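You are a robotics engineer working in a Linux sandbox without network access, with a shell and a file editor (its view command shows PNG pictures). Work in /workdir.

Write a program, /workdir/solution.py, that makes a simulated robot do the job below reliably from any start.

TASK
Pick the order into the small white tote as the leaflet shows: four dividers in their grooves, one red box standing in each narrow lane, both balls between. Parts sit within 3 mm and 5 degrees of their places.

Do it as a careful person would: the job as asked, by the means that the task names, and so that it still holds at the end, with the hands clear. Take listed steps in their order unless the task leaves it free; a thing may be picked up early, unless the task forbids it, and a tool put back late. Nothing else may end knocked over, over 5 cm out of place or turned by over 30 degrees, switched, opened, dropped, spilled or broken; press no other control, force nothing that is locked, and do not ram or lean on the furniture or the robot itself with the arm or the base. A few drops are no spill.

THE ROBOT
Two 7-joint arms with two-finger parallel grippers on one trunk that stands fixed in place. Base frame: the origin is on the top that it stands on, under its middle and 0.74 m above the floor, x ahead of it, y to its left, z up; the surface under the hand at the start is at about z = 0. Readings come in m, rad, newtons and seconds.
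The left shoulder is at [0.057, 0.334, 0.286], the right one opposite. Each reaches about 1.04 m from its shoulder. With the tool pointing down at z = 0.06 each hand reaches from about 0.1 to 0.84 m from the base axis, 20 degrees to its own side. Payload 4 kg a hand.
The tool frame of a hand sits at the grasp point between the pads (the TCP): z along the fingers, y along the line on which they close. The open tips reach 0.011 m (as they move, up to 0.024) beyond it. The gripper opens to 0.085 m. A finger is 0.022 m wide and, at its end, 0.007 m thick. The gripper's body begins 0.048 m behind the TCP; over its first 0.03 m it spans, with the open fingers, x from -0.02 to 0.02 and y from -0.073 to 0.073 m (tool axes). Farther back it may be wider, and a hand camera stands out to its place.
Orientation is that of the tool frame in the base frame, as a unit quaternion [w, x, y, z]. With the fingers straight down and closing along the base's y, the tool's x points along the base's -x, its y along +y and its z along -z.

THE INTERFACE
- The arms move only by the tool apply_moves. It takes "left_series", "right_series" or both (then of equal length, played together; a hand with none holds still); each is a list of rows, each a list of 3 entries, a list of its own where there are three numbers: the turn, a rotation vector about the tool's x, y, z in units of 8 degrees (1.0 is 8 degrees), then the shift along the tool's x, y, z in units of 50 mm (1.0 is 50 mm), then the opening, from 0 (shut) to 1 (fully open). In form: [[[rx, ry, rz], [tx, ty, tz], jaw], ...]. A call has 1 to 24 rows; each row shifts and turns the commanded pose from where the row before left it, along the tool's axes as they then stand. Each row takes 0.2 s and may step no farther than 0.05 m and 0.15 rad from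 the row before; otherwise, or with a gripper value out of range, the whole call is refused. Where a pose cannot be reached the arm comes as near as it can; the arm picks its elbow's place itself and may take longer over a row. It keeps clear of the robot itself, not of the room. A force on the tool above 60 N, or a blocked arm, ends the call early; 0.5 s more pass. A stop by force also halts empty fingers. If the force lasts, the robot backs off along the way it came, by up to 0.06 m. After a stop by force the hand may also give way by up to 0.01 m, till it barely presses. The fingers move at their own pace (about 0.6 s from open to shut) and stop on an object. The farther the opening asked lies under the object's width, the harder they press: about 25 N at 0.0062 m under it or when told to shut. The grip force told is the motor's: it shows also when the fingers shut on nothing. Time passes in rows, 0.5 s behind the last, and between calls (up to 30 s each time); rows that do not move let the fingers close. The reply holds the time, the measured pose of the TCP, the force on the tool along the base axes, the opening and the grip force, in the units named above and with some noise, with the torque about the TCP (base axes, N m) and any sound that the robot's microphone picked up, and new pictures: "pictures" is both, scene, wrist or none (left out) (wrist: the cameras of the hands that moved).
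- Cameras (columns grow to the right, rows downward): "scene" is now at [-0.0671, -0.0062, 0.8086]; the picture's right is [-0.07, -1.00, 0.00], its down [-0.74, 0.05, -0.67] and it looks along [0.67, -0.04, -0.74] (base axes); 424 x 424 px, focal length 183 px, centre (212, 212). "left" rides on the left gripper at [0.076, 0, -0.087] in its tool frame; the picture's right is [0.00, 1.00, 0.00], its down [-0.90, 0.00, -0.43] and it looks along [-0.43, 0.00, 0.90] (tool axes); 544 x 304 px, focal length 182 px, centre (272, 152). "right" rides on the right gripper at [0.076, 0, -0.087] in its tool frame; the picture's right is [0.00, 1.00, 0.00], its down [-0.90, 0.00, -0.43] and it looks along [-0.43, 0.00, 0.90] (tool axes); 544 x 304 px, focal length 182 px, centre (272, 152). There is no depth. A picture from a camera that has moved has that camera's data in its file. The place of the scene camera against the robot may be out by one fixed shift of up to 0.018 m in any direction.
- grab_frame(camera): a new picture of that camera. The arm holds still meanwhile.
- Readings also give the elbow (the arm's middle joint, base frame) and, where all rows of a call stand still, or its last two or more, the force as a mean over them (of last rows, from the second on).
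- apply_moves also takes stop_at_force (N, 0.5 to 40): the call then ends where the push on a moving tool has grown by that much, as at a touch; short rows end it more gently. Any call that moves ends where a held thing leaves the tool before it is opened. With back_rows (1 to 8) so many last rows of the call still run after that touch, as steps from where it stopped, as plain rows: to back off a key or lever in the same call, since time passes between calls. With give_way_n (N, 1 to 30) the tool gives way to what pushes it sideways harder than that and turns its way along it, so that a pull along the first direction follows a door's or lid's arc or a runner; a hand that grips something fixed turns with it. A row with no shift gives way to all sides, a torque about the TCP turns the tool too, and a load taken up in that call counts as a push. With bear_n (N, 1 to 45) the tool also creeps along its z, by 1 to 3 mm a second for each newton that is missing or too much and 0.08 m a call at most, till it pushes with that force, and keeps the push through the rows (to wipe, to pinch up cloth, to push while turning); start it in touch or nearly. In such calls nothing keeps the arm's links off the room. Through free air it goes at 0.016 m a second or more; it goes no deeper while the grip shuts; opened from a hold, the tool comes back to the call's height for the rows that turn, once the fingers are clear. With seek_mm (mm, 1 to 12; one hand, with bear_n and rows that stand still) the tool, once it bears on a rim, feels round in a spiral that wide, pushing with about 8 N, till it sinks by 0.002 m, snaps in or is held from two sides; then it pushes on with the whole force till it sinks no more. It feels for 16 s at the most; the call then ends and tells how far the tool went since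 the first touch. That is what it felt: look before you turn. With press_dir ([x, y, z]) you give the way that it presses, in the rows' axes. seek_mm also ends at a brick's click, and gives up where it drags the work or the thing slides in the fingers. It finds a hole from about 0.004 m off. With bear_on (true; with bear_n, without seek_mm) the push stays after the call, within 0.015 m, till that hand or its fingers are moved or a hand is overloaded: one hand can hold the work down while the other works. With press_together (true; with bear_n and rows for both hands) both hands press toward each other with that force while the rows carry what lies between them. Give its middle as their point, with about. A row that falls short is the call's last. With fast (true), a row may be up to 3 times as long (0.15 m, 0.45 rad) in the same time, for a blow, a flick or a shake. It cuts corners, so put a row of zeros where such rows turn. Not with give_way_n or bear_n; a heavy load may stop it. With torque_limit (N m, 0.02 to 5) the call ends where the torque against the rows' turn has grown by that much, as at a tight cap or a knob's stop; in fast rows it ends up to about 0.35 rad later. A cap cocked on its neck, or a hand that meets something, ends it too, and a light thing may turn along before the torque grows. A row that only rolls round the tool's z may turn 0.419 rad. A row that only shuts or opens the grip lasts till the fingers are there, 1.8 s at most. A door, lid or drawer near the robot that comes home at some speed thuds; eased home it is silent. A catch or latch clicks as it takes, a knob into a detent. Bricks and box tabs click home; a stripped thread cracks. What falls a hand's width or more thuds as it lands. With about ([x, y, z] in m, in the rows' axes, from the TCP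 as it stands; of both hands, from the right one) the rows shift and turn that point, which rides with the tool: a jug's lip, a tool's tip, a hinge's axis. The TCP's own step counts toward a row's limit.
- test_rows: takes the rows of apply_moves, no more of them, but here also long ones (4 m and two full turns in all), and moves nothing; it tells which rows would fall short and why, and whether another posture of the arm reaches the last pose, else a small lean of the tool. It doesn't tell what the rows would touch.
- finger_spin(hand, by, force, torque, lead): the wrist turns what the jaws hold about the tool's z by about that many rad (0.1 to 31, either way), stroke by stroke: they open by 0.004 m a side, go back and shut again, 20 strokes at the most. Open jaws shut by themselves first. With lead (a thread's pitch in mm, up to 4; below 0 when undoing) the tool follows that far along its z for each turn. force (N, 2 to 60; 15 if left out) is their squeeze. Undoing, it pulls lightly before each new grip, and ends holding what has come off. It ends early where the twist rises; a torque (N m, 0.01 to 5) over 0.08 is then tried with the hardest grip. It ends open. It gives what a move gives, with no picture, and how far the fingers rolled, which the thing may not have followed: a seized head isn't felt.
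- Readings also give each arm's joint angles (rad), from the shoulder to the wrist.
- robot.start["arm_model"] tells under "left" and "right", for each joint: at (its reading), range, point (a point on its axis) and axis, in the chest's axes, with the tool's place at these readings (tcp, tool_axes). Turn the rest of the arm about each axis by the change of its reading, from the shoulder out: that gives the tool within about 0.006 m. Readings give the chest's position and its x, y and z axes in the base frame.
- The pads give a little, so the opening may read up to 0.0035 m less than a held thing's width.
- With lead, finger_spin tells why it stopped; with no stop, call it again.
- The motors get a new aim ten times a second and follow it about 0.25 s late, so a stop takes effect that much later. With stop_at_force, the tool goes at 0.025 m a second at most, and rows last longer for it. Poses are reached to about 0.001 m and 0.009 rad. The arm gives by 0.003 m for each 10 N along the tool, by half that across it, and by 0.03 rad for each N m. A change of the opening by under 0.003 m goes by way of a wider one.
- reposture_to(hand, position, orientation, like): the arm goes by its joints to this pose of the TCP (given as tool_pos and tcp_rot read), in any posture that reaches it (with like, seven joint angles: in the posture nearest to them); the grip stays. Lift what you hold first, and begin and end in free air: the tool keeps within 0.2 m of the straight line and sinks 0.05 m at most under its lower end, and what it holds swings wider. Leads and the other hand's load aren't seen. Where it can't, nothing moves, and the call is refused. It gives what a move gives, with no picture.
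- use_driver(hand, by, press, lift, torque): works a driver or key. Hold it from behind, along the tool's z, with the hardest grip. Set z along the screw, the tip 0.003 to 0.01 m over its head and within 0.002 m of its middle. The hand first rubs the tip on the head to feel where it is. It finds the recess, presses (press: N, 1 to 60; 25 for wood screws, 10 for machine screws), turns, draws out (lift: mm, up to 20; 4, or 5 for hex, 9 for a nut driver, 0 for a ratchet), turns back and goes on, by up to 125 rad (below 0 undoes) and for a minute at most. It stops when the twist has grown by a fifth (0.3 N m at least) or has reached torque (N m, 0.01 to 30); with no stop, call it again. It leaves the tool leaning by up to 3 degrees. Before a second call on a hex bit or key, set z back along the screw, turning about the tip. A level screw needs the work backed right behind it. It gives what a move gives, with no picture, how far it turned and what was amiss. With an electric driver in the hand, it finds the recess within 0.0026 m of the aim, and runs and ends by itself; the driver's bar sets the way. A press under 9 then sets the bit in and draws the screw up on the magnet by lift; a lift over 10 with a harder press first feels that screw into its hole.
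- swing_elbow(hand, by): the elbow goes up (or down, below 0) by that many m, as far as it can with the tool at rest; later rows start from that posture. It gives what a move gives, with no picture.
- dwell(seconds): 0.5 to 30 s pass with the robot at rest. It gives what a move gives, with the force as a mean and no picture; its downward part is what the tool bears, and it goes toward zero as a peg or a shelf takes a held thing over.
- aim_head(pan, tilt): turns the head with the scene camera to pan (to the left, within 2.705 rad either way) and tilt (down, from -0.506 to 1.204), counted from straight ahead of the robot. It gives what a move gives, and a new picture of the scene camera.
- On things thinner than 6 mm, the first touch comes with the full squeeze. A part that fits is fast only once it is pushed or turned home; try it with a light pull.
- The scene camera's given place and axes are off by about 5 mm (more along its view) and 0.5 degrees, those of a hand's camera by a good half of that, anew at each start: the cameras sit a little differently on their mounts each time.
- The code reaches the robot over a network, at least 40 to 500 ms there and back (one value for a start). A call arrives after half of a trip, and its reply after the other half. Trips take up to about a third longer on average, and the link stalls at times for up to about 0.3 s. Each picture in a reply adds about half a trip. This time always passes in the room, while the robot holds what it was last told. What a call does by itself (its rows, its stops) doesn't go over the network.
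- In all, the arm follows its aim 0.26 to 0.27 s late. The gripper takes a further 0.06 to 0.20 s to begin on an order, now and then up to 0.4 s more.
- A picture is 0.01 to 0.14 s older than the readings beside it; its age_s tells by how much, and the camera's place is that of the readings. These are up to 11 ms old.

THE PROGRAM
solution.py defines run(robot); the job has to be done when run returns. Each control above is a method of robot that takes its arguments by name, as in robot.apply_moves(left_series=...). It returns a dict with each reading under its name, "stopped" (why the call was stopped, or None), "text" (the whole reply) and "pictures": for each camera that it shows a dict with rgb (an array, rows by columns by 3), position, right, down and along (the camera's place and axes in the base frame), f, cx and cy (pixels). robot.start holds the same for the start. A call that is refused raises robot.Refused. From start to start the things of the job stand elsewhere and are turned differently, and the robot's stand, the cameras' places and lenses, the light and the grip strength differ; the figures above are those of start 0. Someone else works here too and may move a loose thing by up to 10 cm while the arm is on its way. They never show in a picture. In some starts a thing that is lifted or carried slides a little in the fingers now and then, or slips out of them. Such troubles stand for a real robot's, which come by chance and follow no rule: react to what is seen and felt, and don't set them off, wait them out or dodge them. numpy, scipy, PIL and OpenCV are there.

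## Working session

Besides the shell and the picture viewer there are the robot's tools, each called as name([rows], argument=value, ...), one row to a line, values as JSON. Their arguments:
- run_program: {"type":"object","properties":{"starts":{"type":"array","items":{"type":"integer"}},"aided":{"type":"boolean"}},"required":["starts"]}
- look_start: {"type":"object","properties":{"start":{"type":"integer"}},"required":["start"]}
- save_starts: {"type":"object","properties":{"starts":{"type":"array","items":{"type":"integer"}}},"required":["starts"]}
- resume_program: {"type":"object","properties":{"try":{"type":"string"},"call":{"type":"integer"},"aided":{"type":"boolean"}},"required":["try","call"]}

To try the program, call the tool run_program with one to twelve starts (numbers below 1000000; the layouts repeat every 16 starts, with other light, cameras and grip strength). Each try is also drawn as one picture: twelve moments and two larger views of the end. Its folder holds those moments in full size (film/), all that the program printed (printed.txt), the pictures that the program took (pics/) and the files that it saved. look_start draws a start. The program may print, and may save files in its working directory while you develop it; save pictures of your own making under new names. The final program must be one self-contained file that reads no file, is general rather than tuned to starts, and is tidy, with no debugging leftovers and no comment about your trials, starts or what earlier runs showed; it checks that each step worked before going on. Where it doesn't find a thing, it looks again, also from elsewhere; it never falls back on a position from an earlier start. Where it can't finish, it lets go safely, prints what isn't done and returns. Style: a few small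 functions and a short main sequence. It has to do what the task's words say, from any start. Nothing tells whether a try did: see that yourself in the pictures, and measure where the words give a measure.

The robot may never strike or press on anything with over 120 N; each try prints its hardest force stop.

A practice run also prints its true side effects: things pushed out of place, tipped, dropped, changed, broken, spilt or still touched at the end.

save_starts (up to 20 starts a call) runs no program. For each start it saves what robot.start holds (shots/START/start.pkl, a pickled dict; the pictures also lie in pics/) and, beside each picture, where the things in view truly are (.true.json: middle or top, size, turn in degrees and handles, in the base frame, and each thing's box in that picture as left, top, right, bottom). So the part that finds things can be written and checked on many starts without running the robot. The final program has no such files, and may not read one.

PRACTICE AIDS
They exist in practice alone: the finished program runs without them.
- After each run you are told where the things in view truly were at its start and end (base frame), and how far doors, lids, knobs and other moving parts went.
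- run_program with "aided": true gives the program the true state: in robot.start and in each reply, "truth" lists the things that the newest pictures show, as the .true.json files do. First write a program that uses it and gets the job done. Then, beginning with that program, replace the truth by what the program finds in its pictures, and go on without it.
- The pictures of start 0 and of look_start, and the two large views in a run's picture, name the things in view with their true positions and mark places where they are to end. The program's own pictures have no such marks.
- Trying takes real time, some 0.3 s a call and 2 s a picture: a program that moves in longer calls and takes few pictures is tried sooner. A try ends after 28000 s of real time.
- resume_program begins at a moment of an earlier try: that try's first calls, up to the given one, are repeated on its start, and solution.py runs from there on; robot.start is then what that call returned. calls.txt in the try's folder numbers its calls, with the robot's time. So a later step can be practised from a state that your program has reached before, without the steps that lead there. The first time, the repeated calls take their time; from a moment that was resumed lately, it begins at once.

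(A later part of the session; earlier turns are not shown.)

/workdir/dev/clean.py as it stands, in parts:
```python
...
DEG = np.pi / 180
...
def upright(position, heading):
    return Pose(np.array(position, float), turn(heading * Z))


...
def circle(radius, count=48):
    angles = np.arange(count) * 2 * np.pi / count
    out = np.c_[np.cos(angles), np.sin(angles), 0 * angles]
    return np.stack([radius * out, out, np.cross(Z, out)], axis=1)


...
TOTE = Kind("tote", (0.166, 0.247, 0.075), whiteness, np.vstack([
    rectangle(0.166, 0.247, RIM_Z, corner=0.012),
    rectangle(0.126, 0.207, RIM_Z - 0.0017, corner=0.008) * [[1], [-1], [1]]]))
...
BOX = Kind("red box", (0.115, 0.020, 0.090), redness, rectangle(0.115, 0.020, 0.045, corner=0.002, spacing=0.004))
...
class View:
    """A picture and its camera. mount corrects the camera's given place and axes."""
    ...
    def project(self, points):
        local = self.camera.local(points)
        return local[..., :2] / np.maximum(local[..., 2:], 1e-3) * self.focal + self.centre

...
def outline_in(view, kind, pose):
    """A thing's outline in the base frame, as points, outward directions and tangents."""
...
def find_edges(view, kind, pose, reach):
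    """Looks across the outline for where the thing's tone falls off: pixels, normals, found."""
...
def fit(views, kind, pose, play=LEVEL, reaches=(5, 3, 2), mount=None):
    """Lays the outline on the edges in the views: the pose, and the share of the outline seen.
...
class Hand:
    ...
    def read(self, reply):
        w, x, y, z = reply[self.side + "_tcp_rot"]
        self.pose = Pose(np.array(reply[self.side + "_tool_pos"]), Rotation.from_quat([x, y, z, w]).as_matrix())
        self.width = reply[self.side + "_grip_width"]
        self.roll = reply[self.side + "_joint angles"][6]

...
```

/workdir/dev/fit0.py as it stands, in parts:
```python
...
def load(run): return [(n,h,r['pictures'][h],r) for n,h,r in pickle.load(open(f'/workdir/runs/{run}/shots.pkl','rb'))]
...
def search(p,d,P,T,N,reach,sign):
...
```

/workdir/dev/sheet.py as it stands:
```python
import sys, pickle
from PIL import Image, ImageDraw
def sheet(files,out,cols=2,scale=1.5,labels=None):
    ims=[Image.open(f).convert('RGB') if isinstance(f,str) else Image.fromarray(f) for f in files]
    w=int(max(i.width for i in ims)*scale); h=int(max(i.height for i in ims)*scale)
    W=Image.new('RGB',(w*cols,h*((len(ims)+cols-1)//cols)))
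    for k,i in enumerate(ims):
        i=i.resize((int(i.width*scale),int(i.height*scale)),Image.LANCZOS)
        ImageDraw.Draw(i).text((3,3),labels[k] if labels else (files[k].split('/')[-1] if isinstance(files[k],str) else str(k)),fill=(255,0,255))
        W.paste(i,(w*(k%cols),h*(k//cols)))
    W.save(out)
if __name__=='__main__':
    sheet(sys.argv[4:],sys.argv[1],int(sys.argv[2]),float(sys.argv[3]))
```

run_program(starts=[0,3,6,9], aided=true)

```text
start 0: the program ran to its end; ended at 466 s after 254 calls; force stops 0; side effects: none; picture: runs/011_start0/film.png
truly, at the start (base frame, m): short divider middle [0.44, 0.209, 0.036], turned 90.0 degrees; short divider middle [0.44, 0.251, 0.036], turned 90.0 degrees; short divider middle [0.44, 0.299, 0.036], turned 90.0 degrees; short divider middle [0.44, 0.341, 0.036], turned 90.0 degrees; small red box middle [0.475, -0.372, 0.05], turned -180.0 degrees; small red box middle [0.475, -0.317, 0.05], turned -180.0 degrees; small red box middle [0.475, -0.262, 0.05], turned -180.0 degrees; small red box middle [0.475, -0.207, 0.05], turned -180.0 degrees; toy football middle [0.595, 0.22, 0.029], turned 100.0 degrees; toy ball middle [0.595, 0.31, 0.029], turned 100.0 degrees; small order tote middle [0.475, 0.0, 0.038], turned 90.0 degrees; leaflet middle [0.212, -0.005, 0.133], turned 77.0 degrees
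truly, at the end (base frame, m): short divider middle [0.474, 0.037, 0.036], turned 90.0 degrees; short divider middle [0.475, -0.068, 0.036], turned 90.0 degrees; short divider middle [0.475, -0.032, 0.036], turned 90.0 degrees; small red box middle [0.475, -0.084, 0.05], turned -180.0 degrees; small red box middle [0.474, -0.05, 0.05], turned -179.0 degrees; small red box middle [0.474, 0.056, 0.05], turned -180.0 degrees; small red box middle [0.476, 0.09, 0.05], turned -180.0 degrees; toy football middle [0.505, -0.001, 0.03], turned 99.0 degrees; toy ball middle [0.444, -0.001, 0.03], turned 100.0 degrees
 460.7 END [('divider', -1, 35, 36, 90, 0), ('divider', 0, -70, 36, 90, 0), ('divider', -1, 71, 36, 90, 0), ('divider', 0, -34, 36, 90, 0), ('red box', 0, -86, 50, -180, 90), ('red box', -1, -52, 50, -179, 90), ('red box', -1, 54, 50, -180, 90), ('red box', 1, 88, 50, -180, 90), ('ootball', 30, -3, 30, 99, 44), ('oy ball', -31, -3, 30, 100, 44)]
 465.6 min elbow 0.5471

start 3: the program ran to its end; ended at 387 s after 287 calls; force stops 0; side effects: none; picture: runs/011_start3/film.png
truly, at the start (base frame, m): short divider middle [0.39, 0.259, 0.036], turned 90.0 degrees; short divider middle [0.39, 0.301, 0.036], turned 90.0 degrees; short divider middle [0.39, 0.349, 0.036], turned 90.0 degrees; short divider middle [0.39, 0.391, 0.036], turned 90.0 degrees; small red box middle [0.425, -0.323, 0.05], turned 180.0 degrees; small red box middle [0.425, -0.268, 0.05], turned 180.0 degrees; small red box middle [0.425, -0.213, 0.05], turned 180.0 degrees; small red box middle [0.425, -0.158, 0.05], turned 180.0 degrees; toy football middle [0.545, 0.27, 0.029], turned 100.0 degrees; toy ball middle [0.545, 0.36, 0.029], turned 100.0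 degrees; small order tote middle [0.425, 0.05, 0.038], turned 90.0 degrees; leaflet middle [0.195, -0.017, 0.133], turned 81.0 degrees
truly, at the end (base frame, m): short divider middle [0.425, -0.02, 0.036], turned 90.0 degrees; short divider middle [0.425, 0.015, 0.036], turned 90.0 degrees; short divider middle [0.426, 0.085, 0.036], turned 90.0 degrees; short divider middle [0.425, 0.121, 0.036], turned 90.0 degrees; small red box middle [0.425, -0.037, 0.05], turned -180.0 degrees; small red box middle [0.426, 0.0, 0.05], turned 180.0 degrees; small red box middle [0.425, 0.103, 0.05], turned -180.0 degrees; small red box middle [0.425, 0.139, 0.05], turned -180.0 degrees; toy football middle [0.545, 0.27, 0.029], turned 100.0 degrees; toy ball middle [0.456, 0.05, 0.03], turned 100.0 degrees
Not done: no pink ball is to be found
 383.2 END [('divider', 0, -70, 36, 90, 0), ('divider', 0, -35, 36, 90, 0), ('divider', 1, 35, 36, 90, 0), ('divider', 0, 71, 36, 90, 0), ('red box', 0, -87, 50, -180, 90), ('red box', 1, -50, 50, 180, 90), ('red box', 0, 53, 50, -180, 90), ('red box', 0, 89, 50, -180, 90), ('ootball', 119, 220, 29, 100, 46), ('oy ball', 31, 0, 30, 100, 46)]
 386.8 min elbow 0.558

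start 6: the program ran to its end; ended at 519 s after 308 calls; force stops 0; side effects: none; picture: runs/011_start6/film.png
truly, at the start (base frame, m): short divider middle [0.53, 0.402, 0.036], turned 45.0 degrees; short divider middle [0.559, 0.432, 0.036], turned 45.0 degrees; short divider middle [0.594, 0.466, 0.036], turned 45.0 degrees; short divider middle [0.623, 0.495, 0.036], turned 45.0 degrees; small red box middle [0.143, -0.034, 0.05], turned 135.0 degrees; small red box middle [0.182, 0.005, 0.05], turned 135.0 degrees; small red box middle [0.221, 0.044, 0.05], turned 135.0 degrees; small red box middle [0.26, 0.083, 0.05], turned 135.0 degrees; toy football middle [0.647, 0.3, 0.029], turned 55.0 degrees; toy ball middle [0.711, 0.364, 0.029], turned 55.0 degrees; leaflet middle [0.246, 0.54, 0.133], turned 42.0 degrees; small order tote middle [0.407, 0.23, 0.038], turned 45.0 degrees
truly, at the end (base frame, m): short divider middle [0.359, 0.18, 0.036], turned 46.0 degrees; short divider middle [0.383, 0.206, 0.036], turned 46.0 degrees; short divider middle [0.431, 0.255, 0.036], turned 46.0 degrees; short divider middle [0.455, 0.282, 0.036], turned 46.0 degrees; small red box middle [0.37, 0.194, 0.05], turned 136.0 degrees; small red box middle [0.348, 0.167, 0.05], turned 136.0 degrees; small red box middle [0.443, 0.269, 0.05], turned 136.0 degrees; small red box middle [0.467, 0.295, 0.05], turned 136.0 degrees; toy football middle [0.647, 0.3, 0.029], turned 55.0 degrees; toy ball middle [0.428, 0.21, 0.03], turned 55.0 degrees; leaflet middle [0.246, 0.54, 0.133], turned 42.0 degrees; small order tote middle [0.407, 0.231, 0.038], turned 46.0 degrees
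 427.4    TEXT left hand out of reach, approached as far as the arm can: row 4 (row 4: joint 4 at its end (1 is at the shoulder); short by 0.008 m and 0.0 rad)
 429.2    TEXT left hand out of reach, approached as far as the arm can: row 1 (row 1: joint 4 at its end (1 is at the shoulder); short by 0.031 m and 0.0 rad)
 456.3    TEXT right hand out of reach, approached as far as the arm can: row 11 (row 11: joint 4 at its end (1 is at the shoulder); short by 0.01 m and 0.122 rad)
 459.6    TEXT right hand out of reach, approached as far as the arm can: row 1 (row 1: joint 4 at its end (1 is at the shoulder); short by 0.01 m and 0.0 rad)
 487.8    TEXT left hand out of reach, approached as far as the arm can: row 3 (row 3: joint 4 at its end (1 is at the shoulder); short by 0.017 m and 0.0 rad)
 490.5    TEXT left hand out of reach, approached as far as the arm can: row 1 (row 1: joint 4 at its end (1 is at the shoulder); short by 0.029 m and 0.0 rad)
Not done: no pink ball is to be found
 515.5 END [('divider', 1, -70, 36, 90, 0), ('divider', 0, -35, 36, 90, 0), ('divider', 1, 34, 36, 90, 0), ('divider', -1, 70, 36, 90, 0), ('red box', -1, -52, 50, 180, 90), ('red box', 2, -87, 50, 180, 90), ('red box', 0, 52, 50, 180, 90), ('red box', -1, 88, 50, 180, 90), ('ootball', 125, 216, 29, 99, 46), ('oy ball', 30, -1, 30, 99, 45)]
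 518.9 min elbow 0.4179

start 9: the program ran to its end; ended at 253 s after 185 calls; force stops 0; side effects: none; picture: runs/011_start9/film.png
truly, at the start (base frame, m): short divider middle [0.44, 0.309, 0.036], turned 90.0 degrees; short divider middle [0.44, 0.351, 0.036], turned 90.0 degrees; short divider middle [0.44, 0.399, 0.036], turned 90.0 degrees; short divider middle [0.44, 0.441, 0.036], turned 90.0 degrees; small red box middle [0.475, -0.273, 0.05], turned 180.0 degrees; small red box middle [0.475, -0.218, 0.05], turned 180.0 degrees; small red box middle [0.475, -0.163, 0.05], turned 180.0 degrees; small red box middle [0.475, -0.108, 0.05], turned 180.0 degrees; toy football middle [0.595, 0.32, 0.029], turned 100.0 degrees; toy ball middle [0.595, 0.41, 0.029], turned 100.0 degrees; leaflet middle [0.215, -0.021, 0.133], turned 108.0 degrees; small order tote middle [0.475, 0.1, 0.038], turned 90.0 degrees
truly, at the end (base frame, m): short divider middle [0.477, 0.03, 0.036], turned 91.0 degrees; short divider middle [0.477, 0.064, 0.036], turned 91.0 degrees; short divider middle [0.475, 0.135, 0.036], turned 91.0 degrees; short divider middle [0.475, 0.17, 0.036], turned 91.0 degrees; small red box middle [0.475, -0.273, 0.05], turned 180.0 degrees; small red box middle [0.475, -0.218, 0.05], turned 180.0 degrees; small red box middle [0.475, -0.163, 0.05], turned 180.0 degrees; small red box middle [0.475, -0.108, 0.05], turned 180.0 degrees; toy football middle [0.595, 0.32, 0.029], turned 100.0 degrees; toy ball middle [0.595, 0.41, 0.029], turned 100.0 degrees
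 hand out of reach, approached as far as the arm can: row 3 (row 3: joint 1 at its end (1 is at the shoulder); short by 0.005 m and 0.0 rad)
  55.9    TEXT left hand out of reach, approached as far as the arm can: row 1 (row 1: joint 1 at its end (1 is at the shoulder); short by 0.006 m and 0.0 rad)
  58.4    TEXT left hand out of reach, approached as far as the arm can: row 1 (row 1: joint 1 at its end (1 is at the shoulder); short by 0.004 m and 0.0 rad)
  65.9    TEXT left hand out of reach, approached as far as the arm can: row 13 (row 13: joint 1 at its end (1 is at the shoulder); short by 0.006 m and 0.017 rad)
 226.7    TEXT left hand out of reach, approached as far as the arm can: row 12 (row 12: joint 1 at its end (1 is at the shoulder); short by 0.03 m and 0.017 rad)
 229.5    TEXT left hand out of reach, approached as far as the arm can: row 1 (row 1: joint 1 at its end (1 is at the shoulder); short by 0.033 m and 0.0 rad)
 231.2    TEXT left hand out of reach, approached as far as the arm can: row 1 (row 1: joint 1 at its end (1 is at the shoulder); short by 0.035 m and 0.017 rad)
 233.2    TEXT left hand out of reach, approached as far as the arm can: row 1 (row 1: joint 1 at its end (1 is at the shoulder); short by 0.035 m and 0.017 rad)
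 234.9    TEXT left hand out of reach, approached as far as the arm can: row 1 (row 1: joint 1 at its end (1 is at the shoulder); short by 0.035 m and 0.017 rad)
 236.9    TEXT left hand out of reach, approached as far as the arm can: row 1 (row 1: joint 1 at its end (1 is at the shoulder); short by 0.035 m and 0.017 rad)
 238.7    TEXT left hand out of reach, approached as far as the arm can: row 1 (row 1: joint 1 at its end (1 is at the shoulder); short by 0.034 m and 0.017 rad)
 240.7    TEXT left hand out of reach, approached as far as the arm can: row 1 (row 1: joint 1 at its end (1 is at the shoulder); short by 0.034 m and 0.017 rad)
Not done: the red box cannot be picked up
 242.6    TEXT left hand out of reach, approached as far as the arm can: row 2 (row 2: joint 1 at its end (1 is at the shoulder); short by 0.034 m and 0.017 rad)
 250.1 END [('divider', 1, -70, 36, 90, 0), ('divider', 1, -36, 36, 90, 0), ('divider', 1, 35, 36, 90, 0), ('divider', 1, 70, 36, 90, 0), ('red box', -8, -373, 50, 179, 90), ('red box', -7, -318, 50, 179, 90), ('red box', -5, -263, 50, 179, 90), ('red box', -4, -208, 50, 179, 90), ('ootball', 125, 217, 29, 99, 46), ('oy ball', 126, 307, 29, 99, 46)]
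 252.9 min elbow 0.3396
```

```bash
cd /workdir; for s in 0 3 6; do echo == $s; grep -E "fit|spot" runs/011_start$s/log.txt | sed -E 's/moved \[[^]]*\]//; s/ +/ /g' | cut -c1-190; done | awk 'NR<=75'
```

```text
== 0
 0.0 spot tote 1.0s [(0.94, 468, 14, 0)]
 18.5 spot tote 0.8s [(0.98, 477, 5, 0)]
 18.5 fit tote [474.7 0.4 -3.3] 0.34 seen 0.82 err [-0.3 0.4 -3.3] yaw 0.3 tilt 0
 32.8 fit tote [475.5 0.8 -3.3] -0.02 seen 0.78 err [ 0.5 0.8 -3.3] yaw -0.0 tilt 0 [-0.1 -1.1 -1.3 -0.7 -3.2 4.4]
 42.1 spot divider 2.1s [(0.97, 441, 212, 0), (0.96, 443, 251, 0), (0.93, 441, 302, 0), (0.92, 443, 340, 0), (0.46, 305, 157, 40), (0.44, 494, 121, 0)]
 47.0 fit divider [440.9 211.7 36. ] -0.21 seen 0.47 err [ 0.9 2.7 -0. ] yaw -0.2 tilt 3
 49.0 fit divider [440.4 249.5 36. ] -0.01 seen 0.57 err [ 0.4 -1.5 -0. ] yaw -0.0 tilt 3
 62.0 fit tote [475.8 0.8 -3.5] -0.12 seen 0.76 err [ 0.8 0.8 -3.5] yaw -0.1 tilt 0
 80.5 fit divider [440.4 301.6 36. ] -0.38 seen 0.38 err [ 0.4 2.6 -0. ] yaw -0.4 tilt 3
 82.6 fit divider [440.2 339.3 36. ] -0.13 seen 0.51 err [ 0.2 -1.7 -0. ] yaw -0.1 tilt 3
 96.8 fit tote [475.3 0.8 -3.5] -0.04 seen 0.82 err [ 0.3 0.8 -3.5] yaw -0.0 tilt 0
 120.4 spot divider 1.9s [(0.95, 441, 212, 0), (0.93, 443, 302, 0), (0.46, 431, 338, 0), (0.45, 369, 214, 177), (0.42, 308, 83, 19), (0.41, 305, 170, 33)]
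 125.3 fit divider [440.8 211.6 32.5] 0.10 seen 0.71 err [ 0.8 2.6 -3.5] yaw 0.1 tilt 3
 140.7 fit tote [475.7 0.8 -3.5] -0.18 seen 0.80 err [ 0.7 0.8 -3.5] yaw -0.2 tilt 0
 156.1 fit divider [440.7 301.7 32.5] 0.18 seen 0.65 err [ 0.7 2.7 -3.5] yaw 0.2 tilt 3
 174.2 fit tote [475.4 2. -3.7] -0.14 seen 0.74 err [ 0.4 1. -3.7] yaw -0.1 tilt 0
 197.7 spot red box 1.9s [(0.3, 332, 110, 29), (0.26, 361, 155, 11), (0.21, 551, 323, 155), (0.2, 628, 285, 155), (0.2, 629, 324, 27), (0.2, 275, 72, 36)]
 207.8 spot tote 0.9s [(1.0, 472, 2, 0)]
 207.8 fit tote [475.7 2.2 1.4] 0.08 seen 0.82 err [0.7 0.2 1.4] yaw 0.1 tilt 0
 221.8 fit tote [476. 2.8 1.4] 0.30 seen 0.80 err [1. 0.8 1.4] yaw 0.3 tilt 0 [-0.2 1.7 -0.8 6.6 2.9 -4.4]
 231.3 spot red box 1.8s [(0.93, 476, -208, 0), (0.78, 476, -265, 0), (0.78, 478, -318, 0), (0.7, 476, -373, 177), (0.37, 410, -318, 0), (0.36, 409, -208, 179)]
 235.4 fit red box [ 476.6 -208.4 46.3] 0.11 seen 0.65 err [ 1.6 -1.4 -3.7] yaw 0.1 tilt 90
 247.7 fit tote [476.8 3. 1.4] 0.25 seen 0.74 err [1.8 1. 1.4] yaw 0.2 tilt 0
 266.6 fit red box [ 477.7 -263.4 46.3] -0.09 seen 0.56 err [ 2.7 -1.4 -3.7] yaw -0.1 tilt 90
 281.3 fit tote [476.7 2.8 1.4] 0.26 seen 0.72 err [1.7 0.8 1.4] yaw 0.3 tilt 0
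 299.3 fit red box [ 478.1 -318.6 46.3] -0.11 seen 0.53 err [ 3.1 -1.6 -3.7] yaw -0.1 tilt 90
 315.1 fit tote [476. 2.3 1.4] 0.27 seen 0.67 err [1. 0.3 1.4] yaw 0.3 tilt 0
 333.7 fit red box [ 476.9 -373.2 46.3] -179.60 seen 0.62 err [ 1.9 -1.2 -3.7] yaw 0.4 tilt 90
 348.0 fit tote [476. 1.9 1.9] 0.28 seen 0.66 err [ 1. -0.1 1.9] yaw 0.3 tilt 0
 372.4 spot football 0.2s [(0.59, 595, 221, 0), (0.49, 346, 164, 0), (0.47, 293, 107, 0), (0.44, 595, 311, 0), (0.42, 430, 98, 0), (0.41, 500, 97, 0)]
 378.6 fit football [595.4 221. 27.2] 0.00 seen 0.65 err [ 0.4 1. -1.8] yaw -10.0 tilt 46
 396.1 fit tote [477.1 -1.1 1.9] 0.03 seen 0.29 err [ 2.1 -3.1 1.9] yaw 0.0 tilt 0
 416.9 spot pink ball 0.2s [(0.93, 595, 311, 0), (0.04, 631, 300, 0), (0.03, 559, 306, 0), (0.01, 274, 72, 0), (0.01, 267, 119, 0), (0.01, 598, 348, 0)]
 423.3 fit pink ball [595.3 311.2 24.6] 0.00 seen 0.80 err [ 0.3 1.2 -4.4] yaw -10.0 tilt 46
 439.1 fit tote [474.5 -1.4 1.9] -0.10 seen 0.34 err [-0.5 -3.4 1.9] yaw -0.1 tilt 0
== 3
 0.0 spot tote 0.9s [(0.9, 440, 46, 0)]
 15.7 spot tote 0.7s [(0.95, 428, 52, 0)]
 15.7 fit tote [425.7 48.8 1.8] -0.46 seen 0.77 err [ 0.7 -1.2 1.8] yaw -0.5 tilt 0
 26.6 fit tote [425. 49.9 1.8] -0.20 seen 0.76 err [ 0. -0.1 1.8] yaw -0.2 tilt 0 [-2.2 1.3 0.1 0.8 3. -4. ]
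 32.7 spot divider 1.8s [(0.98, 391, 300, 0), (0.96, 389, 261, 0), (0.96, 389, 352, 0), (0.9, 391, 390, 0), (0.45, 505, 142, 91), (0.44, 443, 169, 0)]
 36.2 fit divider [390.3 261.2 36. ] 0.31 seen 0.57 err [0.3 2.2 0. ] yaw 0.3 tilt 3
 46.4 fit tote [425. 50. 1.8] -0.16 seen 0.72 err [ 0. -0. 1.8] yaw -0.2 tilt 0
 62.9 fit divider [389.8 298.9 36. ] 0.21 seen 0.60 err [-0.2 -2.1 0. ] yaw 0.2 tilt 3
 74.0 fit tote [425.2 49.7 1.7] -0.10 seen 0.77 err [ 0.2 -0.3 1.7] yaw -0.1 tilt 0
 88.2 fit divider [390.1 351.1 36. ] 0.08 seen 0.54 err [0.1 2.1 0. ] yaw 0.1 tilt 3
 98.7 fit tote [425.1 49.9 1.9] -0.21 seen 0.83 err [ 0.1 -0.1 1.9] yaw -0.2 tilt 0
 114.2 fit divider [390.5 388.8 36. ] 0.20 seen 0.49 err [ 0.5 -2.2 0. ] yaw 0.2 tilt 3
 121.3 spot divider 1.8s [(0.95, 390, 390, 0), (0.59, 426, 86, 0), (0.54, 380, 252, 0), (0.5, 380, 330, 0), (0.46, 296, 147, 23), (0.43, 380, 291, 0)]
 125.6 fit divider [379.5 252.1 37.9] 0.68 seen 0.24 err [ -10.5 -138.9 1.9] yaw 0.7 tilt 3
 127.9 fit divider [390.3 389.2 37.9] -0.37 seen 0.57 err [ 0.3 -1.8 1.9] yaw -0.4 tilt 3
 140.8 fit tote [425.2 50. 1.9] -0.11 seen 0.77 err [0.2 0. 1.9] yaw -0.1 tilt 0
 160.4 spot red box 1.7s [(0.29, 327, 161, 22), (0.21, 262, 138, 34), (0.17, 277, 114, 67), (0.17, 336, 186, 36), (0.17, 432, 149, 0), (0.14, 327, 87, 137)]
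 168.4 spot tote 0.9s [(0.99, 428, 56, 180)]
 168.4 fit tote [427.3 54.3 1.9] -0.01 seen 0.68 err [2.3 4.3 1.9] yaw -0.0 tilt 0
 179.4 fit tote [424.6 49.8 1.9] -0.12 seen 0.75 err [-0.4 -0.2 1.9] yaw -0.1 tilt 0 [ 2.3 1.1 2. -2.9 1.9 4.1]
 186.4 spot red box 1.6s [(0.88, 426, -159, 0), (0.84, 425, -214, 179), (0.84, 425, -324, 179), (0.75, 426, -271, 0), (0.48, 230, -36, 137), (0.37, 279, -82, 137)]
 189.3 fit red box [ 424.9 -159. 51.9] 0.08 seen 0.59 err [-0.1 -1. 1.9] yaw 0.1 tilt 90
 202.0 fit tote [424.8 50.5 1.9] -0.00 seen 0.71 err [-0.2 0.5 1.9] yaw -0.0 tilt 0
 215.1 fit red box [ 425.3 -214.3 51.9] -179.43 seen 0.69 err [ 0.3 -1.3 1.9] yaw 0.6 tilt 90
 224.2 fit tote [424.7 50.2 1.9] 0.06 seen 0.67 err [-0.3 0.2 1.9] yaw 0.1 tilt 0
 236.7 fit red box [ 424.5 -269.4 51.9] 0.34 seen 0.69 err [-0.5 -1.4 1.9] yaw 0.3 tilt 90
 245.5 fit tote [424.6 49.5 1.2] -0.08 seen 0.67 err [-0.4 -0.5 1.2] yaw -0.1 tilt 0
 258.2 fit red box [ 424.5 -324.3 51.9] -179.91 seen 0.63 err [-0.5 -1.3 1.9] yaw 0.1 tilt 90
 267.3 fit tote [424.4 49.4 1.2] 0.05 seen 0.55 err [-0.6 -0.6 1.2] yaw 0.0 tilt 0
 291.4 spot football 0.2s [(0.6, 546, 360, 0), (0.53, 316, 129, 0), (0.49, 265, 169, 0), (0.44, 306, 165, 0), (0.44, 379, 142, 0), (0.38, 315, 93, 0)]
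 295.8 fit football [313.3 131.6 0.1] 0.00 seen 0.25 err [-231.7 -138.4 -28.9] yaw -10.0 tilt 46
 300.2 fit football [545. 360. 32.4] 0.00 seen 0.80 err [ 0. 90. 3.4] yaw -10.0 tilt 46
 314.6 fit tote [425.9 50.3 1.8] -0.21 seen 0.45 err [0.9 0.3 1.8] yaw -0.2 tilt 0
 328.6 spot pink ball 0.2s [(0.0, 520, 121, 0), (0.0, 479, 106, 0), (0.0, 547, 259, 0), (0.0, 593, 256, 0), (0.0, 481, 143, 0), (0.0, 517, 83, 0)]
 336.9 spot pink ball 0.2s [(0.04, 224, -17, 0), (0.02, 243, 19, 0), (0.0, 498, -214, 0), (0.0, 497, -260, 0), (0.0, 408, -172, 0), (0.0, 450, -211, 0)]
 345.2 spot pink ball 0.2s [(0.0, 337, 80, 0), (0.0, 337, 80, 0), (0.0, 337, 80, 0), (0.0, 337, 80, 0), (0.0, 337, 80, 0), (0.0, 337, 80, 0)]
 353.0 spot pink ball 0.2s [(0.0, 374, -327, 0), (0.0, 419, -333, 0), (0.0, 461, -174, 0), (0.0, 461, -324, 0), (0.0, 503, -183, 0), (0.0, 503, -307, 0)]
 365.1 spot pink ball 0.2s [(0.24, 457, 47, 0), (0.05, 450, 83, 0), (0.05, 421, 45, 0), (0.0, 336, -190, 0), (0.0, 336, -190, 0), (0.0, 336, -190, 0)]
```

```bash
cd /workdir; python - <<'E'
import pickle,glob,numpy as np
np.set_printoptions(suppress=True,precision=2,linewidth=150)
for d in sorted(glob.glob('/workdir/shots/*'),key=lambda s:int(s.split('/')[-1])):
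    st=pickle.load(open(d+'/start.pkl','rb'))
    print(d.split('/')[-1].ljust(3),np.array(st['left_joint angles']),np.array(st['right_joint angles']),st['left_tool_pos'][2],st['right_tool_pos'][2])
m=st['arm_model']; print(m.keys(), m['left'].keys()); print(m['left'])
print([j['range'] for j in m['right']['joints']] if 'joints' in m['right'] else m['right'])
E
tail -42 runs/011_start0/log.txt | sed -E 's/ +/ /g' | cut -c1-150 | head -28
```

```text
0   [-0.61  0.43 -1.29  1.74  0.43  1.3   2.37] [-0.31  0.54 -0.96  1.41  0.44  1.42  2.49] 0.28 0.2952
1   [-0.06  0.06 -0.32  1.59  0.02  1.49  2.88] [0.76 0.29 0.   1.32 0.   1.52 2.38] 0.3725 0.3638
2   [-0.96  0.5  -1.71  1.74  0.49  1.48  2.34] [ 0.1   0.41 -0.6   1.53  0.24  1.27  2.41] 0.3248 0.2712
3   [ 0.55  0.55  1.02  1.44 -0.47  1.41 -2.67] [ 0.06  0.39 -0.62  1.53  0.23  1.29  2.43] 0.2794 0.2824
4   [-0.23  0.22 -0.69  1.65  0.14  1.33  2.65] [ 0.28  0.15 -0.41  1.49  0.06  1.5   2.45] 0.3129 0.3719
5   [-0.3   0.38 -0.69  1.53  0.25  1.32  2.73] [-0.05  0.35 -0.72  1.47  0.23  1.41  2.47] 0.2913 0.3247
6   [-0.24  0.28  0.46  1.55 -0.13  1.34 -2.42] [ 0.87  0.41  0.02  1.22 -0.01  1.5   2.29] 0.3078 0.3405
7   [-1.02  0.66 -1.64  1.73  0.66  1.49  2.44] [ 0.41  0.41 -0.29  1.16  0.12  1.59  2.46] 0.2898 0.3686
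8   [ 0.06  0.28 -0.52  1.41  0.14  1.48  2.57] [-0.09  0.33 -0.73  1.46  0.22  1.44  2.49] 0.355 0.3356
9   [ 1.93 -0.37  1.32  1.69  0.36  1.55  2.51] [ 0.11  0.39 -0.6   1.41  0.22  1.41  2.43] 0.3666 0.3179
10  [-0.95  0.58 -1.6   1.54  0.58  1.61  2.52] [ 0.35  0.46 -0.37  1.42  0.17  1.3   2.41] 0.3487 0.2706
11  [-0.21  0.21 -0.68  1.56  0.13  1.42  2.66] [ 0.06  0.39 -0.62  1.53  0.24  1.29  2.43] 0.3418 0.2807
12  [-0.27  0.18 -0.67  1.72  0.12  1.28  2.72] [ 0.27  0.16 -0.42  1.53  0.07  1.47  2.44] 0.3026 0.3603
13  [ 0.04  0.43 -0.72  1.48  0.29  1.34  2.36] [-0.82  0.64 -1.53  1.59  0.64  1.53  2.41] 0.2901 0.3096
14  [-0.71  0.56 -1.27  1.64  0.54  1.35  2.5 ] [ 0.16  0.41 -0.54  1.47  0.21  1.32  2.43] 0.2725 0.2879
15  [ 0.07  0.33 -0.53  1.53  0.17  1.32  2.51] [ 2.11 -0.52  1.3   1.71  0.5   1.58  2.3 ] 0.2986 0.352
16  [-0.1   0.35 -0.74  1.57  0.25  1.31  2.46] [-0.24  0.29 -0.84  1.53  0.22  1.41  2.53] 0.2928 0.3319
19  [ 2.11 -0.46  1.34  1.64  0.45  1.61  2.37] [ 0.46  0.23 -0.28  1.54  0.07  1.39  2.39] 0.3718 0.3295
22  [-0.38  0.36  0.43  1.36 -0.15  1.46 -2.34] [ 0.89  0.46  0.03  1.38 -0.01  1.3   2.28] 0.3342 0.2688
35  [-0.68  0.58 -1.29  1.62  0.56  1.37  2.46] [-0.1   0.36 -0.76  1.58  0.26  1.3   2.45] 0.2739 0.2882
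38  [-0.09  0.31  0.67  1.4  -0.19  1.5  -2.39] [ 0.92  0.48  0.02  1.21 -0.01  1.45  2.24] 0.3521 0.3129
54  [ 0.02  0.25  0.59  1.46 -0.14  1.48 -2.57] [ 0.85  0.47 -0.03  1.44  0.01  1.23  2.26] 0.3526 0.2447
70  [-0.03  0.09  0.38  1.69 -0.03  1.37 -2.72] [ 0.92  0.48  0.01  1.19 -0.01  1.47  2.23] 0.3335 0.3179
86  [-0.    0.13  0.58  1.68 -0.07  1.36 -2.55] [ 0.8   0.38 -0.01  1.48  0.01  1.28  2.33] 0.3261 0.2756
dict_keys(['left', 'right']) dict_keys(['at', 'range', 'point', 'axis', 'slides', 'tcp', 'tool_axes'])
{'at': [-0.00401, 0.12654, 0.57683, 1.67901, -0.07034, 1.35699, -2.5494], 'range': [[-3.05433, 3.05433], [-2.19911, 2.19911], [-3.05433, 3.05433], [0.03491, 2.53073], [-3.05433, 3.05433], [-2.04204, 2.04204], [-3.05433, 3.05433]], 'point': [[0.06, 0.33, -0.1283], [0.06, 0.3354, 0.0], [0.0865, 0.3419, 0.2087], [0.1165, 0.3366, 0.417], [0.289, 0.445, 0.3723], [0.375, 0.5026, 0.3498], [0.375, 0.5025, 0.1824]], 'axis': [[0.0, 0.0, -1.0], [-0.0041, 1.0, 0.0], [0.1262, 0.0005, 0.992], [-0.5444, 0.836, 0.0688], [0.8108, 0.5454, -0.2123], [-0.5582, 0.8297, 0.0001], [-0.0001, 0.0, -1.0]], 'slides': [False, False, False, False, False, False, False], 'tcp': [0.375, 0.5025, 0.0403], 'tool_axes': [[-1.0, 0.0, 0.0001], [0.0, 1.0, 0.0], [-0.0001, 0.0, -1.0]]}
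{'at': [0.79884, 0.38415, -0.01187, 1.47986, 0.00454, 1.27723, 2.33054], 'range': [[-3.05433, 3.05433], [-2.19911, 2.19911], [-3.05433, 3.05433], [0.03491, 2.53073], [-3.05433, 3.05433], [-2.04204, 2.04204], [-3.05433, 3.05433]], 'point': [[0.06, -0.33, -0.1283], [0.0639, -0.3337, 0.0], [0.1234, -0.2817, 0.1951], [0.1738, -0.2208, 0.3902], [0.3066, -0.0717, 0.3299], [0.3763, 0.0019, 0.2993], [0.3762, 0.0021, 0.1318]], 'axis': [[0.0, 0.0, 1.0], [-0.7166, 0.6975, 0.0], [-0.2614, -0.2686, -0.9271], [-0.7242, 0.6896, 0.0044], [-0.6592, -0.6941, 0.2891], [-0.7251, 0.6887, 0.0], [-0.0002, -0.0002, 1.0]], 'slides': [False, False, False, False, False, False, False], 'tcp': [0.3762, 0.0021, -0.0102], 'tool_axes': [[-1.0, 0.0, -0.0002], [0.0, 1.0, 0.0002], [0.0002, 0.0002, -1.0]]}
 398.3 l [506.1 -1.1 145.1] err [0.1 0.2 0.2] w 49.6 j7 -0.72 F [ 0.1 0. -0.5] 
 402.3 l [506.1 -1.1 89.3] err [-0.4 -0.6 -0.3] w 49.6 j7 -0.73 F [ 0.2 -0.5 -0.7] 4
 403.6 l [506.1 -1.1 89.3] err [-0.6 -0.6 -0.1] w 49.6 j7 -0.73 F [-0.1 0.3 -1.5] 4
 404.7 l [506.1 -1.1 89.3] err [0.6 0.3 0.2] w 49.6 j7 -0.73 F [-0.5 -0.5 -0.5] 4
 406.1 l [506.1 -1.1 89.3] err [0.5 0.2 0.1] w 49.6 j7 -0.73 F [-0.2 -0.2 -0.2] 4
 407.4 l [506.6 -0.9 89.4] err [-1.2 0.3 -0.1] w 54.4 j7 -0.73 F [-0.2 1.1 0. ] 
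 409.2 l [505.4 -0.6 150.1] err [ 0.1 -0.9 0.3] w 54.4 j7 -0.73 F [0.7 0.4 0.1] 
 410.9 l [505.5 -1.5 150.4] err [ 0.1 0. -0.3] w 84.6 j7 -0.73 F [-0.6 -0.8 -1. ] 
 412.3 l [505.6 -1.5 224.9] err [-0.1 0.1 0.9] w 84.6 j7 -0.71 F [-0.5 0.3 0.4] 
 414.5 l [480.5 198.9 274.9] err [ 1.8 1. -0.7] w 84.6 j7 -0.35 F [1. 0.3 0.2] 
 414.5 pic 39 left
 416.9 l [480.4 338.9 274.9] err [ 0.7 -0.2 1.1] w 84.6 j7 0.00 F [-0.2 0.9 -0.6] 
 416.9 pic 40 left
 416.9 spot pink ball 0.2s [(0.93, 595, 311, 0), (0.04, 631, 300, 0), (0.03, 559, 306, 0), (0.01, 274, 72, 0), (0.01, 267, 119, 0), (0.01, 598, 348, 0
 420.4 l [549.5 270.9 169.9] err [-0.5 -0.9 -0.4] w 84.6 j7 -0.17 F [ 0.5 0.2 -0.3] 
 420.4 pic 41 left
 423.3 l [549.5 310.9 169.9] err [ 1.1 0.3 -0.3] w 84.6 j7 -0.08 F [-0.9 -0.9 0.1] 
 423.3 pic 42 left
 423.3 fit pink ball [595.3 311.2 24.6] 0.00 seen 0.80 moved [-0.1 0.3 -7.3] err [ 0.3 1.2 -4.4] yaw -10.0 tilt 46
 425.6 l [550.6 311.2 169.6] err [-0.2 -0.9 -0.2] w 70.0 j7 -0.08 F [ 0.2 0.1 -0.3] 
 427.2 l [595.3 311.2 79.9] err [0.3 1.2 0.1] w 70.0 j7 -0.08 F [ 0. -1.1 0.7] 
 428.4 l [595.3 311.2 79.9] err [-0.1 -0.3 0.1] w 70.0 j7 -0.08 F [0.5 0.8 0.6] 
 431.3 l [595.3 311.2 32.9] err [-1. 0.2 -0.3] w 70.0 j7 -0.09 F [-0.8 0.8 -0.4] 5
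 432.5 l [595.3 311.2 32.9] err [-0.1 0.1 0.2] w 70.0 j7 -0.09 F [0.6 0.3 0.1] 5
 434.1 l [595.2 311.3 33.1] err [ 0. 0. -0.3] w 49.5 j7 -0.09 F [0.1 0.1 0.7] 
 436.3 l [595.2 311.3 150.1] err [ 0.5 -0.6 1. ] w 49.1 j7 -0.09 F [-0.3 -1.1 -0.3] 
 439.1 l [448. -1.1 150.1] err [-1.3 1.1 -2.3] w 49.1 j7 -0.76 F [ 0.1 -0.7 0.8] 
 439.1 pic 43 left
```

```bash
cd /workdir; cat > dev/lib.py <<'E'
import pickle, re, sys, glob, time
exec(open('/workdir/dev/clean.py').read())
from sheet import sheet
np.set_printoptions(suppress=True,precision=1,linewidth=180)
class Run:
    def __init__(s,name):
        s.name=name; s.pics=pickle.load(open(f'/workdir/runs/{name}/pics.pkl','rb')); s.log=open(f'/workdir/runs/{name}/log.txt').read().split('\n')
        s.mount={'left':np.zeros(6),'right':np.zeros(6)}; s.fits=[]; last=None
        for l in s.log:
            m=re.search(r'pic (\d+) (\w+)',l)
            if m: last=int(m[1])
            m=re.match(r'\s*[\d.]+ (fit|spot) (tote|divider|red box|football|pink ball)',l)
            if m: s.fits.append((m[1],m[2],last,l))
    def view(s,i): p=s.pics[i]; return View(p['pic'],s.mount.get(p['cam'],np.zeros(6)))
    def truth(s,i,key,near=None):
        c=[t for t in s.pics[i]['truth'] if key in t['name']]
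        return c if near is None else min(c,key=lambda t:np.linalg.norm(np.subtract(t['centre'],near)[:2]))
    def calibrate(s):
        for op,k,i,l in s.fits:
            if op=='fit' and k=='tote' and l.count('[')>=3 and l.rstrip().endswith(']'):
                t=s.truth(i,'tote')[0]; tote=upright(np.array(t['centre'])*[1,1,0],(t['yaw']-90)*DEG); cam=s.pics[i]['cam']
                r,seen=fit([s.view(j) for j in range(i-3,i+1)],TOTE,tote,mount=s.mount[cam])
                yield cam,(r.position-tote.position)*1000,(r.heading-tote.heading)/DEG,seen,s.mount[cam]*1000
def overlay(view,kind,pose,k=5,pad=14,reach=2):
    px=view.project(outline_in(view,kind,pose)[0]); e,n,f=find_edges(view,kind,pose,reach)
    lo=np.maximum(px.min(0)-pad,0).astype(int); hi=np.minimum(px.max(0)+pad,view.rgb.shape[1::-1]).astype(int)
    im=cv2.resize(view.rgb[lo[1]:hi[1],lo[0]:hi[0]].astype(np.uint8),None,fx=k,fy=k,interpolation=cv2.INTER_CUBIC)
    for p,q,ok in zip(px,e,f):
        cv2.circle(im,tuple(((p-lo+.5)*k).astype(int).tolist()),1,(0,255,0),-1)
        if ok: cv2.circle(im,tuple(((q-lo+.5)*k).astype(int).tolist()),1,(0,0,255),-1)
    return im
E
cd dev; python - <<'E'
from lib import *
ims=[]
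for name in ('011_start0','011_start3','011_start6'):
    r=Run(name); print(list(r.calibrate()))
    for op,k,i,l in [f for f in r.fits if f[0]=='fit' and f[1]=='red box'][::3]:
        pos=np.array(re.search(r'\[(.*?)\]',l)[1].split(),float)/1000
        t=r.truth(i,'red box',pos); ims.append(overlay(r.view(i),BOX,upright(t['centre'],t['yaw']*DEG),k=6))
sheet(ims,'/tmp/a.png',6,1)
E
```

```text
[('left', array([ 0.5,  0.8, -0. ]), np.float64(-0.016609039692462458), np.float64(0.78125), array([-0.1,  0.4, -4.3, -0.7, -3.3,  4.4])), ('right', array([ 1. ,  0.8, -0. ]), np.float64(0.30343952680917585), np.float64(0.8006756756756757), array([-0.2,  1.1,  0.5,  6.6,  2.9, -4.4]))]
[('left', array([ 0. , -0.1,  0. ]), np.float64(-0.20208953271188201), np.float64(0.7601351351351351), array([-2.2,  0.5,  1.8,  0.8,  3. , -3.9])), ('right', array([-0.4, -0.2,  0. ]), np.float64(-0.12348998736475954), np.float64(0.754222972972973), array([ 2.3,  0.3,  3.7, -3.1,  1.9,  4.2]))]
[('left', array([-0. , -0.4,  0. ]), np.float64(0.1646722437964468), np.float64(0.8243243243243243), array([-0.2, -1.2, -0.7,  5. ,  2.2, -7.9])), ('right', array([-0.3, -0.6,  0. ]), np.float64(0.026727360319392737), np.float64(0.6393581081081081), array([-0.8,  0.8,  4.9, -2.2,  1.1,  3. ]))]
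```

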